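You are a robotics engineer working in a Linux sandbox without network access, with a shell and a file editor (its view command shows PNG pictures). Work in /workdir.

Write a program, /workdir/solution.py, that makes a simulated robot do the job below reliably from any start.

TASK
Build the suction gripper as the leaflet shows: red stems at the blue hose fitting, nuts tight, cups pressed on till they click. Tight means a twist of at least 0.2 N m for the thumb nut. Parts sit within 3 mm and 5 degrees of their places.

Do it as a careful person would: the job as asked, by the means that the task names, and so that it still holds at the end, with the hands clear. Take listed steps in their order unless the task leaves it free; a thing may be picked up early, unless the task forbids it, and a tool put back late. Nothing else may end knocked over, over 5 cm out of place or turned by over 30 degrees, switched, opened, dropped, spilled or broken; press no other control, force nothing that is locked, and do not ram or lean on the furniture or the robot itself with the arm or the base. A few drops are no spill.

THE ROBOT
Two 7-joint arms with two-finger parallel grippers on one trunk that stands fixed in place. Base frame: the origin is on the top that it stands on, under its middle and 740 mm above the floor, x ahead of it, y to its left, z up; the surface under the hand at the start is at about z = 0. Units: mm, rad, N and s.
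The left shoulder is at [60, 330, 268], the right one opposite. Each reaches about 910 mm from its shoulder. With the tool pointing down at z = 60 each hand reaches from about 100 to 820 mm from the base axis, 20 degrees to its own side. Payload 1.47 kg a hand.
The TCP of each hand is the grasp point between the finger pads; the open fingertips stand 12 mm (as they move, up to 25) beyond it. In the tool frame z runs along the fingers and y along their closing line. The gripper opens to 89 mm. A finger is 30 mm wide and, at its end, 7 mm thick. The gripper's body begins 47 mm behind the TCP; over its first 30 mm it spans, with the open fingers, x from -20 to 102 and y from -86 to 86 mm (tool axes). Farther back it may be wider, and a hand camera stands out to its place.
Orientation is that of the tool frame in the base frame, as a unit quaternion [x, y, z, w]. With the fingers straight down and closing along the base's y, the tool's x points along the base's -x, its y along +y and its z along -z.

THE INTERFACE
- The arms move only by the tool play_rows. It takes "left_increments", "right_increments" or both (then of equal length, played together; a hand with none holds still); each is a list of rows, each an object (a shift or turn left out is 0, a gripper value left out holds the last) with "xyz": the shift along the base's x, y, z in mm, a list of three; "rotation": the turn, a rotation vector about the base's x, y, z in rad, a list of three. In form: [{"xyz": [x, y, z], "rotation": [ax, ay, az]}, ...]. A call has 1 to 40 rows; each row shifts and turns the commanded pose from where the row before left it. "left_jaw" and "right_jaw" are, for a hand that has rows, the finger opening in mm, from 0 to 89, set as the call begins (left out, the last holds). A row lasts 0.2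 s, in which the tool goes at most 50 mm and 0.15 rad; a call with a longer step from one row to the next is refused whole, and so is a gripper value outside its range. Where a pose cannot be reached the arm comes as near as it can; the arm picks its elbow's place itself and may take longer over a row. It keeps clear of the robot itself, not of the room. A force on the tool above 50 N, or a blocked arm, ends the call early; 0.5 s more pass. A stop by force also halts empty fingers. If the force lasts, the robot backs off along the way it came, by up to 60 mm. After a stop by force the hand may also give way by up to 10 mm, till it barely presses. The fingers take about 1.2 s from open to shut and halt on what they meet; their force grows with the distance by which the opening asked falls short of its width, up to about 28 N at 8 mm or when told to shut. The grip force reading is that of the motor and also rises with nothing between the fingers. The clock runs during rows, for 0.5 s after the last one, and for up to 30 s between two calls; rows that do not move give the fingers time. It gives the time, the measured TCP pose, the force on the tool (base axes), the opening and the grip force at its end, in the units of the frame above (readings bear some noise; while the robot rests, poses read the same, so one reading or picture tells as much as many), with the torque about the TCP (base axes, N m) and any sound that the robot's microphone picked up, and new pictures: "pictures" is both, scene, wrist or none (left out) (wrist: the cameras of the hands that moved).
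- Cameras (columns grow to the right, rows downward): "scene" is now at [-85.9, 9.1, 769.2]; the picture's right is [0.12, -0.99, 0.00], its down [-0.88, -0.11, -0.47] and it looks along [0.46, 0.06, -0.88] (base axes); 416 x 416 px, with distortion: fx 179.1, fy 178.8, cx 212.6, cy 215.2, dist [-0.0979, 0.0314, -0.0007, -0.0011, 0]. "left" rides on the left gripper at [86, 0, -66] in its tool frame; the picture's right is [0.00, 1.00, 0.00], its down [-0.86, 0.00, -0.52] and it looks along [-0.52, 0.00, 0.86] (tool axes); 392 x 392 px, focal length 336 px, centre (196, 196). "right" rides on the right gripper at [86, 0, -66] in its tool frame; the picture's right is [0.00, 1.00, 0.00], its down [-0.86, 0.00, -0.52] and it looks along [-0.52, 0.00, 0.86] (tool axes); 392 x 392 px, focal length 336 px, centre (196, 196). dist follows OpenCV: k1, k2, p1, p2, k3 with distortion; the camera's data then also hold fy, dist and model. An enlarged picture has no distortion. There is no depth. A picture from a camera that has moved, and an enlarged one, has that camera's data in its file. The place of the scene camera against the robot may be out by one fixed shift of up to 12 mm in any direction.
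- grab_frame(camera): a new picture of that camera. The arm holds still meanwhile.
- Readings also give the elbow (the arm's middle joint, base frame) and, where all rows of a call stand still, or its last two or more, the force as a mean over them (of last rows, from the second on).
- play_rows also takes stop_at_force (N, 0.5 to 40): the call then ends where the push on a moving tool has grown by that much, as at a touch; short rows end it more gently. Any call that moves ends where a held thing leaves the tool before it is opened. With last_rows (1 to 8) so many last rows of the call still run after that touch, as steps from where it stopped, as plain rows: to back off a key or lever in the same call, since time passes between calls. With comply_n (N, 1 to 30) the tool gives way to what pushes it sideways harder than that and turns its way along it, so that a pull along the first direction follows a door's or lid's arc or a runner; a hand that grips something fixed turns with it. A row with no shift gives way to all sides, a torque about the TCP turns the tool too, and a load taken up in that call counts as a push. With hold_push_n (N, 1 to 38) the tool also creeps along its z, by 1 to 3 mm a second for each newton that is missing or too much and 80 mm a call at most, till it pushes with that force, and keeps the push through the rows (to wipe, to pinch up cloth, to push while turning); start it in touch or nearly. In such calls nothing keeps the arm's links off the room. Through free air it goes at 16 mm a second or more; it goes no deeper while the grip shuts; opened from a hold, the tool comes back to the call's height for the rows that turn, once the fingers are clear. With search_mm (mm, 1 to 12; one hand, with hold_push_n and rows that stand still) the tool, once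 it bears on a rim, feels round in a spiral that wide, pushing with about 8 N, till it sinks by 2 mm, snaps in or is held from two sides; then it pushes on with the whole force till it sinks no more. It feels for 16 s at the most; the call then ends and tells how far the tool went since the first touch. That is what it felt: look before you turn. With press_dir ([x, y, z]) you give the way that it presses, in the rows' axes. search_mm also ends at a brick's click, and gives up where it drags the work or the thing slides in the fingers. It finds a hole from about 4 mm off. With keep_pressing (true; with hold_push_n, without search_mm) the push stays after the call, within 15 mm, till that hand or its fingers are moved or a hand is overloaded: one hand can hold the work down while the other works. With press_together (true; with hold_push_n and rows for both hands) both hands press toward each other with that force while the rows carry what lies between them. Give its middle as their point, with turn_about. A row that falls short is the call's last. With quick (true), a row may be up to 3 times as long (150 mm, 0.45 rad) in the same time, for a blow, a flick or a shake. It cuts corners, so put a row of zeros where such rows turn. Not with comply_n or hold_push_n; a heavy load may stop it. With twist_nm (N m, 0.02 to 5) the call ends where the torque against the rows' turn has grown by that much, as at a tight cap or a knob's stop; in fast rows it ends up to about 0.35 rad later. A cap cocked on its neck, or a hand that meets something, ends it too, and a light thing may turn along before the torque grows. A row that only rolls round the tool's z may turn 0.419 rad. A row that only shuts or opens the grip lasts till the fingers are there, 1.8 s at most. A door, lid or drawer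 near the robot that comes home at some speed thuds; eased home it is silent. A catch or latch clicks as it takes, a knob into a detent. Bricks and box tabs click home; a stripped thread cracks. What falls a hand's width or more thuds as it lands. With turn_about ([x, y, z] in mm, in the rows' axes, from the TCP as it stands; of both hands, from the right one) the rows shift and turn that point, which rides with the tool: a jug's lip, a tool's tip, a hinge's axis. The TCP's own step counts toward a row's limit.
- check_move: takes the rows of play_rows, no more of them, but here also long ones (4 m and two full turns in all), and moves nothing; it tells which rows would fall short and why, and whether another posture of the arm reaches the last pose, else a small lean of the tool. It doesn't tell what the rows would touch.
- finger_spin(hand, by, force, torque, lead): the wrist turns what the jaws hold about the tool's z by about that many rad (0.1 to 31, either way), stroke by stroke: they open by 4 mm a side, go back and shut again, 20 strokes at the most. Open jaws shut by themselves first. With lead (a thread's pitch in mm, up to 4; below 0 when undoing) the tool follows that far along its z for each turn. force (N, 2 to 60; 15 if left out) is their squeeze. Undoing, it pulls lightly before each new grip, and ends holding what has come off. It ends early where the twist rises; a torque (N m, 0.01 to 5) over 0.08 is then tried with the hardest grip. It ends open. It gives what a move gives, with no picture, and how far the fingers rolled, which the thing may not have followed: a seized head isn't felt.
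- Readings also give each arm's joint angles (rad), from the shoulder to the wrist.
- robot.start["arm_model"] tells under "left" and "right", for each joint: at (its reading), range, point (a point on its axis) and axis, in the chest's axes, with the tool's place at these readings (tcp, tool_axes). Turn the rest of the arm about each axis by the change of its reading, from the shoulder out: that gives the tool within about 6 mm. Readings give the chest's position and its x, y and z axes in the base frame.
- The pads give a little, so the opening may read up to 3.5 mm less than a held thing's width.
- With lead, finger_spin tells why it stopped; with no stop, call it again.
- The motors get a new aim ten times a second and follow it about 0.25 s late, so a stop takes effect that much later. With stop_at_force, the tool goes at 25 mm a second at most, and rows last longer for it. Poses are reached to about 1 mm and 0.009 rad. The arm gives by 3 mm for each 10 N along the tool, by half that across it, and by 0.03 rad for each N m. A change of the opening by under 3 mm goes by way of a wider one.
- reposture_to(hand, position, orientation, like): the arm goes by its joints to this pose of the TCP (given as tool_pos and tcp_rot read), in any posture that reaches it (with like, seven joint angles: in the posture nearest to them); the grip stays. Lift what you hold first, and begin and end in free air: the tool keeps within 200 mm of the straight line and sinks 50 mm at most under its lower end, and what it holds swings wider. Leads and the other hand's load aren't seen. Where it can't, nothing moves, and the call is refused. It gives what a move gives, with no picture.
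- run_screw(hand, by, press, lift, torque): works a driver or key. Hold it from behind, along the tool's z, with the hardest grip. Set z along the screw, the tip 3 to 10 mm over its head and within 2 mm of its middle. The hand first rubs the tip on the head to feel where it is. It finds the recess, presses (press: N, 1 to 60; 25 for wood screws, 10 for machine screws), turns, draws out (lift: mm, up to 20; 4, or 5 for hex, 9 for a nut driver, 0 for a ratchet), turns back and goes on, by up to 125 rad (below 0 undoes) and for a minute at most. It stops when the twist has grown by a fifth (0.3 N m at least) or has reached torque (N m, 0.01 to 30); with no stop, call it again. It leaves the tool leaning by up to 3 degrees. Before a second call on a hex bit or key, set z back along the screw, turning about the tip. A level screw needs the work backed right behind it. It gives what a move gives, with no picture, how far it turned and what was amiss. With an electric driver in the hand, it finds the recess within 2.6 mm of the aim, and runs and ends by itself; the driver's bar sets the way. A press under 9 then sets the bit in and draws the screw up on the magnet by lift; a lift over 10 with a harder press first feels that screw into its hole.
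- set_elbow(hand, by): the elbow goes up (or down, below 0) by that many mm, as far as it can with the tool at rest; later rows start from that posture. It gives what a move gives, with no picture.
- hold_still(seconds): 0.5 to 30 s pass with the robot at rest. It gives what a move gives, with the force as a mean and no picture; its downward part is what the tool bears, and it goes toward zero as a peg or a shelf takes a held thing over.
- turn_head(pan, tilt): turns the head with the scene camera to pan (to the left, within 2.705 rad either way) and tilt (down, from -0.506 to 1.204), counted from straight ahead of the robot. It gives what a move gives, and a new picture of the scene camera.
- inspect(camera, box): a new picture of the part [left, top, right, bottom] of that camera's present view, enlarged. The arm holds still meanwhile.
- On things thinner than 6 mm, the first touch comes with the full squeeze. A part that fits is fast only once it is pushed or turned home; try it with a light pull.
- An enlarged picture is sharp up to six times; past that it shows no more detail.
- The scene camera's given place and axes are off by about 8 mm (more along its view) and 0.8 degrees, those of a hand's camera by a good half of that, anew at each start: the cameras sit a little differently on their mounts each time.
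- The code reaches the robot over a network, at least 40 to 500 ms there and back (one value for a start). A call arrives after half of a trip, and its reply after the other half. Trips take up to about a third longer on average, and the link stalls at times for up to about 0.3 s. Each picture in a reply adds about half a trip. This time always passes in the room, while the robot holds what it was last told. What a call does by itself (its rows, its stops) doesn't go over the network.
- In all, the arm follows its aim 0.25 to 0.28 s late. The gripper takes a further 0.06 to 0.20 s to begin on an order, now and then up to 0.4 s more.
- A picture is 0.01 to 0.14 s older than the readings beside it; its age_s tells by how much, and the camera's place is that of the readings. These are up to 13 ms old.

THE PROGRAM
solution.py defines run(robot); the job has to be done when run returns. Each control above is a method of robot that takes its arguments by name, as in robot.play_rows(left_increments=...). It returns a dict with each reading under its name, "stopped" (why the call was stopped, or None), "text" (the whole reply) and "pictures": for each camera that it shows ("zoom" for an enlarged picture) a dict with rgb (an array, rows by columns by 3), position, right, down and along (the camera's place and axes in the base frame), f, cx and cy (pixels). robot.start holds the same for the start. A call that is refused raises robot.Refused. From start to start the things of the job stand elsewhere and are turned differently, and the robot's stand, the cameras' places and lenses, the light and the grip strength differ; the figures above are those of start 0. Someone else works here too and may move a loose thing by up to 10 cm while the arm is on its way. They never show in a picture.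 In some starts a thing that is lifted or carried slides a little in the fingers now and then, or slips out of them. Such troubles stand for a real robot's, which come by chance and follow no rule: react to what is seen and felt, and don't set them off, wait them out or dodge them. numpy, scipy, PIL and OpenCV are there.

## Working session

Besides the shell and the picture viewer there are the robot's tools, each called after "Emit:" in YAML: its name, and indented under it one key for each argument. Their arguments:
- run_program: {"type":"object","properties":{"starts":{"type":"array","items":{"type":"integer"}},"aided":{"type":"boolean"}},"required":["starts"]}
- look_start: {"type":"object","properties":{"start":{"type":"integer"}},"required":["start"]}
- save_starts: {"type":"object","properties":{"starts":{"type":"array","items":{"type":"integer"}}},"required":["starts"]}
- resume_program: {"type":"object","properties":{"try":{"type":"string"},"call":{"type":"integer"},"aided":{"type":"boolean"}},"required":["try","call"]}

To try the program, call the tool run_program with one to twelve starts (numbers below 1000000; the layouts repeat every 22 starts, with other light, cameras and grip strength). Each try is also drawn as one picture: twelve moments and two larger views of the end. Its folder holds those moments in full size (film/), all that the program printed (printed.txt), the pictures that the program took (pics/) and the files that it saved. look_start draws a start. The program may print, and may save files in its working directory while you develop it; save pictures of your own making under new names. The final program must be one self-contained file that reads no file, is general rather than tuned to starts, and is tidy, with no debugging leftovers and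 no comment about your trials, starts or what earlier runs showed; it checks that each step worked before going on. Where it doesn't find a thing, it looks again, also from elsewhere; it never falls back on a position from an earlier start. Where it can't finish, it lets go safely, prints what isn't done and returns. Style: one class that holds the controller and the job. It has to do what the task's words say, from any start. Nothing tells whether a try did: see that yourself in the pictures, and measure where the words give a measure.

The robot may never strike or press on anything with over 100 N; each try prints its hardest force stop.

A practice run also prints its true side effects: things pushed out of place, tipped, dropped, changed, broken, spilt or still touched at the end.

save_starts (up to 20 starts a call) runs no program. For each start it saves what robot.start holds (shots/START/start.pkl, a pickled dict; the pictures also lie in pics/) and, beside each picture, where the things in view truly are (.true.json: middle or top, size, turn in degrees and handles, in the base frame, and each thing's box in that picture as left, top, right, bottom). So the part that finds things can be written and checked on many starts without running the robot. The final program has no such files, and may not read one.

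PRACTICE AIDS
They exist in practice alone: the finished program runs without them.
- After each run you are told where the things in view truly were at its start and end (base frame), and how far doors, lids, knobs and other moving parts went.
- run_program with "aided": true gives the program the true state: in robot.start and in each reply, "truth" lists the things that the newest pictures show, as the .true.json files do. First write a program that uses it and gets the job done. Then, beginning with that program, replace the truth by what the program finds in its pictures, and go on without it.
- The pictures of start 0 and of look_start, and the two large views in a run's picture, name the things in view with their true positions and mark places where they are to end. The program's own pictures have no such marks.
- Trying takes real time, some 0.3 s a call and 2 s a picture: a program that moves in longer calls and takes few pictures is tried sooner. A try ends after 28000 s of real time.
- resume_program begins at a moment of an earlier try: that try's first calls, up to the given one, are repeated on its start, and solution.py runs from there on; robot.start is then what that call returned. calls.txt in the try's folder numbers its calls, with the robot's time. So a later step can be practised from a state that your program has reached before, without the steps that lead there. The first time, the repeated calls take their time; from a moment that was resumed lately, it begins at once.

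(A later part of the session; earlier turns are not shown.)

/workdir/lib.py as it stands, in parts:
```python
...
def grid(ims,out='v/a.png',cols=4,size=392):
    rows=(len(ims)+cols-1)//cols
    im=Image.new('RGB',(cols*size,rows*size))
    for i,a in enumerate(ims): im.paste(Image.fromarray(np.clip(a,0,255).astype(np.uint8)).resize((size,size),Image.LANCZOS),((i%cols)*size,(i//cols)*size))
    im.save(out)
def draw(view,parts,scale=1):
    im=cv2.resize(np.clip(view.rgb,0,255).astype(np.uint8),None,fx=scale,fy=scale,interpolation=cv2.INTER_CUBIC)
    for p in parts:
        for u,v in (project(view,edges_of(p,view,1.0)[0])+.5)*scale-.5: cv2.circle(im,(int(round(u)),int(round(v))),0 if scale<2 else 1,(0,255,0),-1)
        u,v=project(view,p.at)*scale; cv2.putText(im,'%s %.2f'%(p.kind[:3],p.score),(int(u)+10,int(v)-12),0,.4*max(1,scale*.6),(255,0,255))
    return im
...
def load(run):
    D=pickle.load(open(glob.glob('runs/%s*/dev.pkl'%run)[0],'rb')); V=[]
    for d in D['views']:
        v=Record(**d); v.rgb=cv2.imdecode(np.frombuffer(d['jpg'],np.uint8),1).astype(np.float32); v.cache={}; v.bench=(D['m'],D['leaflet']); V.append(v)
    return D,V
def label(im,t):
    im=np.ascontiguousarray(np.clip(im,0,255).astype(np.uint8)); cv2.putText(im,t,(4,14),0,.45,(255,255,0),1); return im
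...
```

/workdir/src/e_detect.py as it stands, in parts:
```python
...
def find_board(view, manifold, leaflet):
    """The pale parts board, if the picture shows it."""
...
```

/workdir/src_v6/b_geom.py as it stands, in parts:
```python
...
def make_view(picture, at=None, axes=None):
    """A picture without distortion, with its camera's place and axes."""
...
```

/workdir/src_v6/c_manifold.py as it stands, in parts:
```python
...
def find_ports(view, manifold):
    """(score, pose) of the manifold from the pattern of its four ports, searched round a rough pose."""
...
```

View /workdir/v/a.png

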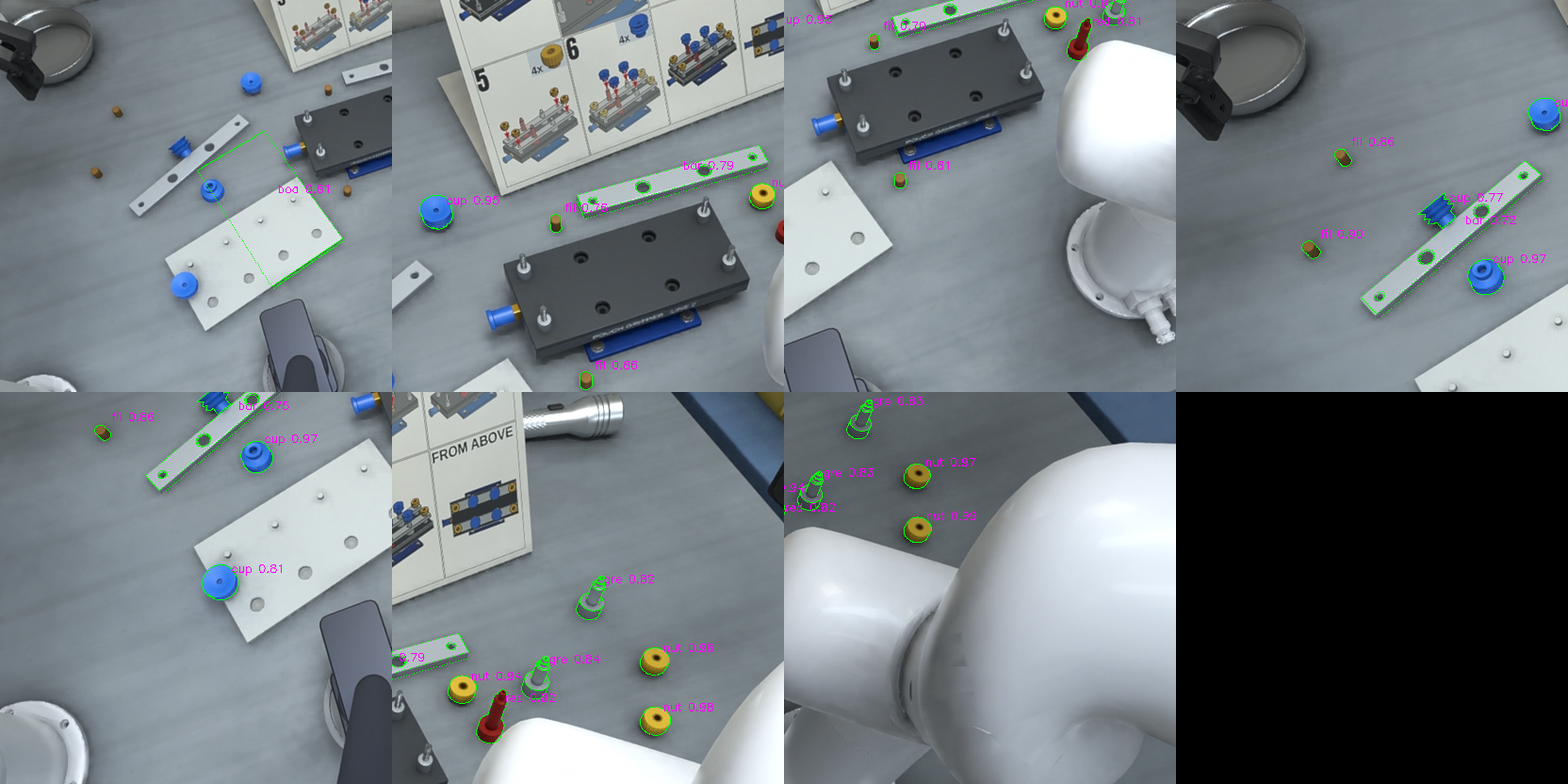

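```bash
cd /workdir && cat src/c_manifold0.py; sed -n 130,352p src/d_parts.py; cat t_board.py
```

```text
def box_mean(flat, step, half_x, half_y, x=0.0, y=0.0):
    """For each sample of a top view, the mean over a box that lies at (x, y) from it."""
    blurred = cv2.blur(flat, (2 * int(half_x / step) + 1, 2 * int(half_y / step) + 1))
    return np.roll(blurred, (-round(y / step), -round(x / step)), (0, 1))


def scan(view, images, middle, half, z, step, yaws, rate):
    """Tries a flat thing at every place round `middle` and every yaw; returns (rating, pose), the best first.

    `rate` turns the images' top views, their x along the thing, into a rating for each place.
    """
    found = []
    for yaw in yaws:
        flat, places, seen = top_view(view, np.dstack(images), (*middle[:2], yaw), half + 140, half + 140, z, step)
        rating = rate(*cv2.split(flat))
        rating = rating * seen * (np.hypot(places[..., 0] - middle[0], places[..., 1] - middle[1]) < half)
        for _ in range(3):
            row, column = np.unravel_index(np.argmax(rating), rating.shape)
            found.append((float(rating[row, column]), np.array([*places[row, column, :2], yaw])))
            rating[max(row - 8, 0):row + 9, max(column - 8, 0):column + 9] = 0
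    return sorted(found, key=lambda item: -item[0])


def find_manifold(view, middle, half):
    """Rough pose of the manifold: an evenly dark plate on the lighter bench, with a blue fitting at one end."""
    def rate(dark, blue):
        spread = np.sqrt(np.maximum(box_mean(dark * dark, 4, 80, 40) - box_mean(dark, 4, 80, 40) ** 2, 0))
        sides = [box_mean(dark, 4, *box) for box in ((100, 5, 0, 60), (100, 5, 0, -60), (5, 44, 118), (5, 44, -118))]
        plate = np.clip(sides - box_mean(dark, 4, 106, 46), 0, 0.7).mean(0) - spread
        fitting = box_mean(blue, 4, 12, 8, 128) - box_mean(blue, 4, 30, 8, 75)
        return np.maximum(plate, 0) * np.maximum(fitting, 0) ** 0.5

    blue = np.clip(np.log((view.rgb[..., 2] + 8) / (view.rgb[..., 0] + 8)) - 0.3, 0, 0.5)
    yaws = np.arange(-np.pi, np.pi, 0.06)
    rating, pose = scan(view, (log_grey(view), blue), middle, half, PLATE_Z - 5, 4.0, yaws, rate)[0]
    return pose if rating > 0.03 else None


def find_leaflet(view, manifold, rough=None):
    """Pose of the leaflet's front foot (its x points away from the manifold): a pale slanted sheet beside it."""
    t = np.linspace(0.05, 0.95, 12)
    across, rise = np.r_[2 * t - 1, 2 * t - 1, -np.ones(12), np.ones(12)], np.r_[0 * t, 0 * t + 1, t, t]
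    out_across, out_rise = np.repeat([0, 0, -1, 1], 12), np.repeat([-1, 1, 0, 0], 12)
    pale = (2 * np.log(view.rgb[..., :2].mean(2) + 8) - np.log(view.rgb[..., 2] + 8)).astype(np.float32)

    def rate(poses):
        pose = poses.T[:, :, None]
        inner, outer = [sample(pale, project(view, on_floor_plan(
            pose, (rise + s * out_rise / 282) * LEAFLET_DEPTH, across * LEAFLET_HALF + s * out_across,
            (rise + s * out_rise / 282) * LEAFLET_Z))) for s in ((-7, 9) if rough is None else (-2.5, 2.5))]
        return np.clip(inner - outer, -0.1, 0.35) @ np.repeat([2, 0.5, 1, 1], 12) / 54

    if rough is None:
        poses = np.array([[*on_floor_plan(manifold, x, side * y, 0)[:2], manifold[2] + side * np.pi / 2 + a]
                          for side in (1, -1) for x in range(-200, 201, 10) for y in range(120, 360, 8)
                          for a in np.arange(-0.36, 0.37, 0.06)])
    else:
        poses = rough + np.mgrid[-36:37:2, -36:37:2, -0.1:0.1:0.01].reshape(3, -1).T
    ratings = np.concatenate([rate(chunk) for chunk in np.array_split(poses, 8)])
    return poses[np.argmax(ratings)] if ratings.max() > 0.08 else rough
    a, b = (low - eye) / d, (high - eye) / d
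    enter, leave = np.minimum(a, b).max(1), np.maximum(a, b).min(1)
    return (enter < leave) & (enter < 1) & (leave > 0)


def out_of_sight(eye, points, manifold, leaflet):
    """Whether the points lie in or behind the manifold or the leaflet."""
    hidden = np.zeros(len(points), bool)
    slope = np.arctan2(LEAFLET_DEPTH, LEAFLET_Z)
    plate = ((-110, -50, 27), (110, 50, PLATE_Z)), ((-62, -62, 0), (62, 62, 27)), ((110, -9, 29), (144, 9, 47))
    sheet = [((0, -LEAFLET_HALF, -40), (90, LEAFLET_HALF, 285))]
    for pose, lean, boxes in ((manifold, 0, plate), (leaflet, slope, sheet)):
        axes, at = tool_axes(pose[2], lean) @ TOOL_DOWN, np.r_[pose[:2], 0]
        for box in np.array(boxes):
            hidden |= behind_box((eye - at) @ axes, (points - at) @ axes, *box)
    return hidden


def masked(view, points):
    """Whether the fingers, the manifold or the leaflet hide the points from a hand's camera."""
    if not hasattr(view, "tool"):
        return np.zeros(len(points), bool)
    at, axes = view.tool
    eye, local = (view.at - at) @ axes, (points - at) @ axes
    local[:, 1] = np.abs(local[:, 1])
    fingers = hand_boxes(view.width - 0.8, view.width + 1.0)[:2]
    hidden = out_of_sight(view.at, points + UP, *view.bench)
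    return hidden | np.any([behind_box(eye * [1, 0, 1], local, *box) for box in fingers], 0)


# ---------------------------------------------------------------------------- seeing the parts
def colour_of(view):
    """Hue (0 red, pi/2 yellow, -pi/2 blue), saturation and chroma of each pixel, with the colour cast taken out."""
    if "colour" not in view.cache:
        rgb = cv2.GaussianBlur(view.rgb, (0, 0), 0.6)
        pixels = rgb[::4, ::4].reshape(-1, 3) + 1
        plain = pixels[(np.ptp(pixels, axis=1) < 0.25 * pixels.max(1)) & (pixels.max(1) > 35)]
        if len(plain) > 100:
            rgb = rgb / np.median(plain / plain.mean(1, keepdims=True), 0)
        u, v = rgb[..., 0] - rgb[..., 1], rgb[..., :2].mean(2) - rgb[..., 2]
        chroma = np.hypot(u, v)
        view.cache["colour"] = np.arctan2(v, u), chroma / (rgb.mean(2) + 10), chroma
    return view.cache["colour"]


def likeness(view, kind):
    """The image in which the kind's edges are sought: 1 on its colour and 0 elsewhere, or brightness if it is grey."""
    if KINDS[kind].hue is None:
        return log_grey(view)
    if kind not in view.cache:
        hue, saturation, chroma = colour_of(view)
        gate = np.clip((0.55 - np.abs(wrap(hue - KINDS[kind].hue))) / 0.25, 0, 1)
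        strongest, vivid = [cv2.dilate(image * gate, np.ones((5, 5))) for image in (chroma, saturation)]
        mask = np.clip(chroma * gate / (strongest + 1), 0, 0.85) / 0.85 * np.clip((vivid - 0.15) / 0.2, 0, 1)
        view.cache[kind] = mask.astype(np.float32)
    return view.cache[kind]


def filling(part, view):
    """The share of the part's face that has its colour in the picture."""
    points = part.at + surface(part.kind) * (0.6, 0.6, 0.9) @ part.axes.T
    pixels = project(view, points)
    pixels = pixels[in_picture(view, pixels) & ~masked(view, points)]
    if not len(pixels):
        return 0.0
    hue, saturation, _ = [image[tuple(np.round(pixels).astype(int).T[::-1])] for image in colour_of(view)]
    if KINDS[part.kind].hue is None:
        return np.mean(saturation < 0.25)
    return np.mean((saturation > 0.2) * np.clip((0.26 - np.abs(wrap(hue - KINDS[part.kind].hue))) / 0.12, 0, 1))


def seek_edges(part, view, reach, grey=False):
    """For each edge point in sight: how far out (mm) the picture's edge lies, and how clear it is (0 to 1)."""
    grey = grey or KINDS[part.kind].hue is None
    points, normals = edges_of(part, view, grey=grey)
    pixels = project(view, points)
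    shown = in_picture(view, pixels, 2) & ~masked(view, points)
    if shown.sum() < 8:
        return None
    points, normals, pixels = points[shown], normals[shown], pixels[shown]
    outward = project(view, points + normals) - pixels
    scale = np.median(np.linalg.norm(outward, axis=1))
    step = max(0.5 / scale, reach / 20)
    offsets = np.arange(-1, 1.001, 1 / (np.ceil(reach / step) + 4)) * (np.ceil(reach / step) + 4) * step
    places = pixels[:, None] + offsets[:, None] * outward[:, None]
    aside = outward[:, None, ::-1] * [1, -1] * max(0.4, 0.8 / scale)
    image = log_grey(view) if grey else likeness(view, part.kind)
    lines = np.mean([sample(image, places + k * aside) for k in (-1, 0, 1)], 0)
    slope = -ndimage.gaussian_filter1d(lines, 1.5, axis=1, order=1, mode="nearest") / (step * scale)
    slope = np.abs(slope) if grey else slope
    clear = np.clip(slope * max(1.0, 2 * step * scale) / (0.025 if grey else 0.1), 0, None)
    peak = (slope[:, 1:-1] >= slope[:, :-2]) & (slope[:, 1:-1] > slope[:, 2:])
    k = 1 + np.argmax(peak * np.minimum(clear, 1 + 0.1 * clear)[:, 1:-1] * np.exp(-(offsets[1:-1] / reach) ** 2), 1)
    rows = np.arange(len(k))
    a, b, c = slope[rows, k - 1], slope[rows, k], slope[rows, k + 1]
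    offset = offsets[k] + step * np.clip(0.5 * (c - a) / np.maximum(2 * b - a - c, 1e-9), -0.5, 0.5)
    clear = np.clip(1.4 * clear[rows, k] - 0.4, 0, 1) * peak[rows, k - 1]
    return Record(points=points, normals=normals, offset=offset, pixel=1 / scale, share=shown.mean(), clear=clear,
                  borne=clear * np.exp(-0.5 * (offset / (0.45 + 0.45 / scale)) ** 2))


def agreement(part, views):
    """The share of the part's edges that the pictures bear out, if its colour is right too."""
    scores = []
    for view in views:
        edges = seek_edges(part, view, 1.5)
        if edges is None:
            scores.append(0.0)
            continue
        score = edges.borne.mean()
        if part.kind == "bar":
            inner = np.abs((edges.points - part.at) @ part.axes[:, 1]) < radius_of("bar") - 0.5
            score = np.sqrt(edges.borne[inner].mean() * edges.borne[~inner].mean()) if 0 < inner.mean() < 1 else 0.0
        scores.append(score * min(1.0, edges.share / 0.5) * min(1.0, filling(part, view) / 0.75))
    return float(np.mean(scores))


def fit_part(start, views, slack, frame=np.eye(3), reaches=(4, 3, 2, 1.2, 1)):
    """Moves a part onto its edges in the views. `slack`: the expected shifts and turns along the axes of `frame`."""
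    part = make_part(start.kind, start.at, start.axes)
    stiffness = np.diag(1 / np.asarray(slack, float) ** 2)
    for reach in reaches:
        found = [e for e in (seek_edges(part, view, reach) for view in views) if e is not None]
        if not found:
            return part
        jacobian = np.vstack([np.c_[e.normals @ frame, np.cross(e.points - part.at, e.normals) @ frame] for e in found])
        offset, clear, spread = np.concatenate(
            [[e.offset, e.clear, 0 * e.offset + 0.25 * reach + 0.2 * e.pixel] for e in found], 1)
        moved = np.r_[(part.at - start.at) @ frame, rotvec(part.axes @ start.axes.T) @ frame]
        change = np.zeros(6)
        for _ in range(5):
            weight = 0.15 * clear / (spread ** 2 + (offset - jacobian @ change) ** 2 * 2)
            change = np.linalg.solve(jacobian.T * weight @ jacobian + stiffness,
                                     jacobian.T @ (weight * offset) - stiffness @ moved)
        part.at, part.axes = part.at + frame @ change[:3], turn(frame @ change[3:]) @ part.axes
    part.score = agreement(part, views)
    return part


RESTING = (30, 30, 0.02, 0.002, 0.002, 1)


def resting_axes(kind, lying=True):
    tilts = KINDS[kind].tilts[:None if lying else 1]
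    return [turn(UP * yaw) @ turn([0, tilt, 0]) for tilt in tilts
            for yaw in np.arange(0, np.pi if kind == "filter" else 2 * np.pi, np.pi / 8 if np.sin(tilt) > 0.1 else 7)]


def slope_maps(view, kind, shrink):
    """Edge directions for matching: signed for a colour, doubled in angle for grey."""
    if (kind, shrink) not in view.cache:
        image = likeness(view, kind)
        size = len(image) // shrink
        image = cv2.resize(image[:size * shrink, :size * shrink], (size, size), interpolation=cv2.INTER_AREA)
        slope = (cv2.Sobel(image, cv2.CV_32F, 1, 0) + 1j * cv2.Sobel(image, cv2.CV_32F, 0, 1)) / 8
        length = np.abs(slope) + 1e-9
        if KINDS[kind].hue is None:
            field = (slope / length) ** 2 * length / (length + 0.025)
        else:
            field = -slope / (length + 0.08)
        view.cache[kind, shrink] = np.pad(ndimage.gaussian_filter(field, 0.6).astype(np.complex64), 200)
    return view.cache[kind, shrink]


def match(view, kind, pixel, reach, floor, lying=True):
    """For each way to rest on `floor`, the best place within `reach` pixels of `pixel`; the best first."""
    distance = np.linalg.norm(on_plane(view, pixel, floor + 10) - view.at)
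    shrink = max(1, int(0.9 * view.f / distance))
    field, n = slope_maps(view, kind, shrink), int(np.clip(reach / shrink, 1, 60))
    found = []
    for axes in resting_axes(kind, lying):
        z = floor + hang(kind, axes)
        points, normals = edges_of(make_part(kind, on_plane(view, pixel, z), axes), view, 2.0)
        pixels = project(view, points)
        outward = unit(project(view, points + normals) - pixels) @ [1, -1j]
        spots = np.clip(np.round((pixels + 0.5) / shrink - 0.5).astype(int) + 200, n, len(field) - n - 1)
        total = np.zeros((2 * n + 1, 2 * n + 1), np.complex64)
        for (u, v), way in zip(spots, outward ** (2 if KINDS[kind].hue is None else 1)):
            total += field[v - n:v + n + 1, u - n:u + n + 1] * np.complex64(way)
        v, u = np.unravel_index(np.argmax(total.real), total.shape)
        part = make_part(kind, on_plane(view, pixel + shrink * np.array([u - n, v - n]), z), axes)
        part.score = total.real[v, u] / len(spots)
        found.append(part)
    return sorted(found, key=lambda part: -part.score)


def candidates(view, kind):
    """(pixel, reach) of the places in a picture where a turned part of this kind may be."""
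    if KINDS[kind].hue is None:
        busy = np.abs(slope_maps(view, kind, 1))[200:-200, 200:-200] > 0.5
        return [(np.array([u + 20.0, v + 20.0]), 20) for u in range(0, len(busy), 40) for v in range(0, len(busy), 40)
                if busy[max(v - 8, 0):v + 48, max(u - 8, 0):u + 48].sum() > 25]
    count, labels, stats, middles = cv2.connectedComponentsWithStats((likeness(view, kind) > 0.5).astype(np.uint8))
    found = []
    for k in range(1, count):
        scale = view.f / np.linalg.norm(on_plane(view, middles[k], 10) - view.at)
        area = stats[k, cv2.CC_STAT_AREA] / (scale ** 2 * np.pi * radius_of(kind) ** 2)
        if 0.3 < area < 7:
            rows, columns = np.nonzero(labels == k)
            ends = np.c_[columns, rows][[columns.argmin(), columns.argmax(), rows.argmin(), rows.argmax()]]
            inward = ends + unit(middles[k] - ends) * scale * radius_of(kind)
            found += [(p, 9 * scale) for p in ([middles[k]] if area < 1.7 else [middles[k], *inward])]
    return found


def find_bars(view, middle, half, floor):
    """The bars that lie flat at the height `floor`, within `half` of `middle`."""
    def rate(flat):
        down, across = np.gradient(flat.astype(np.float32))
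        length = np.hypot(down, across) + 1e-9
        strength = length / (length + 0.03)
        lines = strength * (down ** 2 - across ** 2) / length ** 2
        sides = [np.maximum(box_mean(lines, 2, 104, 0, 0, y), 0) for y in (12, -12)]
        holes = np.mean([box_mean(strength, 2, r, r, x) for x, r in KINDS["bar"].holes], 0)
        plain = np.mean([box_mean(strength, 2, 16, 6, x) for x in (-66, 0, 66)], 0)
        return np.sqrt(sides[0] * sides[1]) * np.maximum(holes - plain, 0)

    bars, yaws = [], np.arange(0, np.pi, 0.035)
    for rating, pose in scan(view, [log_grey(view)], middle, half, floor + SLAB_Z, 2.0, yaws, rate)[:40]:
        at = np.r_[pose[:2], floor + SLAB_Z / 2]
        if rating > 0.05 and all(np.linalg.norm(at - other.at) > 22 for other in bars):
            bars.append(fit_part(make_part("bar", at, turn(UP * pose[2])), [view], RESTING))
    return bars
from lib import *
D,V=load('009'); v=[v for v in V if v.n==50][0]
x, y = KINDS["board"].half
rims = [((x / 2 - 4, 0), (i * x / 2, j * y), (0, 4 * j)) for i, j in CORNERS]
rims += [((0, y / 2 - 4), (i * x, j * y / 2), (4 * i, 0)) for i, j in CORNERS]
print(on_plane(v,v.centre,10), v.rgb.shape)
b=fit_part(make_part('board',[292,375,5],turn(UP*np.pi/2)),[v],RESTING,reaches=(7,5,3,2)); print(show(b), out_of_sight(v.at, part_points(b), D['m'], D['leaflet']).mean())
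print(find_board(v,D['m'],D['leaflet']))
grid([draw(v,[b],2)],cols=1,size=700)
```

```bash
cd /workdir && cat > t_bd.py <<'E'
from lib import *
import os
from multiprocessing import Pool
def cases():
    out=[]; M={}
    for r in sorted(glob.glob('runs/*/dev.pkl')):
        name=r.split('/')[1]
        if int(name[:3])<12: continue
        try: D=pickle.load(open(r,'rb'))
        except Exception as e: continue
        S=[d for d in D['views'] if d.get('why')=='survey']
        if len(S)<3 or D['m'] is None: continue
        d=S[2]; v=Record(**d); v.rgb=cv2.imdecode(np.frombuffer(d['jpg'],np.uint8),1).astype(np.float32); v.cache={}
        M[int(name.split('start')[1])%22]=(D['m'],D['leaflet']); out.append((name,v,D['m'],D['leaflet']))
    for r in sorted(glob.glob('runs/033*')):
        name=r.split('/')[1]; k=int(name.split('start')[1])%22
        if k not in M: continue
        F=sorted(glob.glob(r+'/pics/*_zoom.json'),key=lambda s:int(s.split('/')[-1].split('_')[0]))
        F=[f for f in F if json.load(open(f))['position'][2]>700]
        def pic(f): d=json.load(open(f)); d['rgb']=np.array(Image.open(f[:-4]+'png').convert('RGB')); return make_view(d)
        m,l=M[k]; v=pic(F[2]); seen=find_ports(pic(F[0]),m)[1]
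        if seen is not None: v.at=v.at+np.r_[m[:2]-seen[:2],0]
        out.append((name,v,m,l))
    return out
if not os.path.exists('bd.pkl'): pickle.dump(cases(),open('bd.pkl','wb'))
C=pickle.load(open('bd.pkl','rb'))
def one(c):
    name,v,m,l=c; b=find_board(v,m,l)
    return label(draw(v,[b] if b else []),name+(' %.2f'%b.score if b else ''))
if __name__=='__main__':
    print(len(C))
    with Pool(8) as p: ims=p.map(one,C)
    grid(ims,cols=8,size=250)
E
nproc; time python t_bd.py
```

```text
2
49
real	0m33.976s
user	0m54.078s
sys	0m1.447s
```

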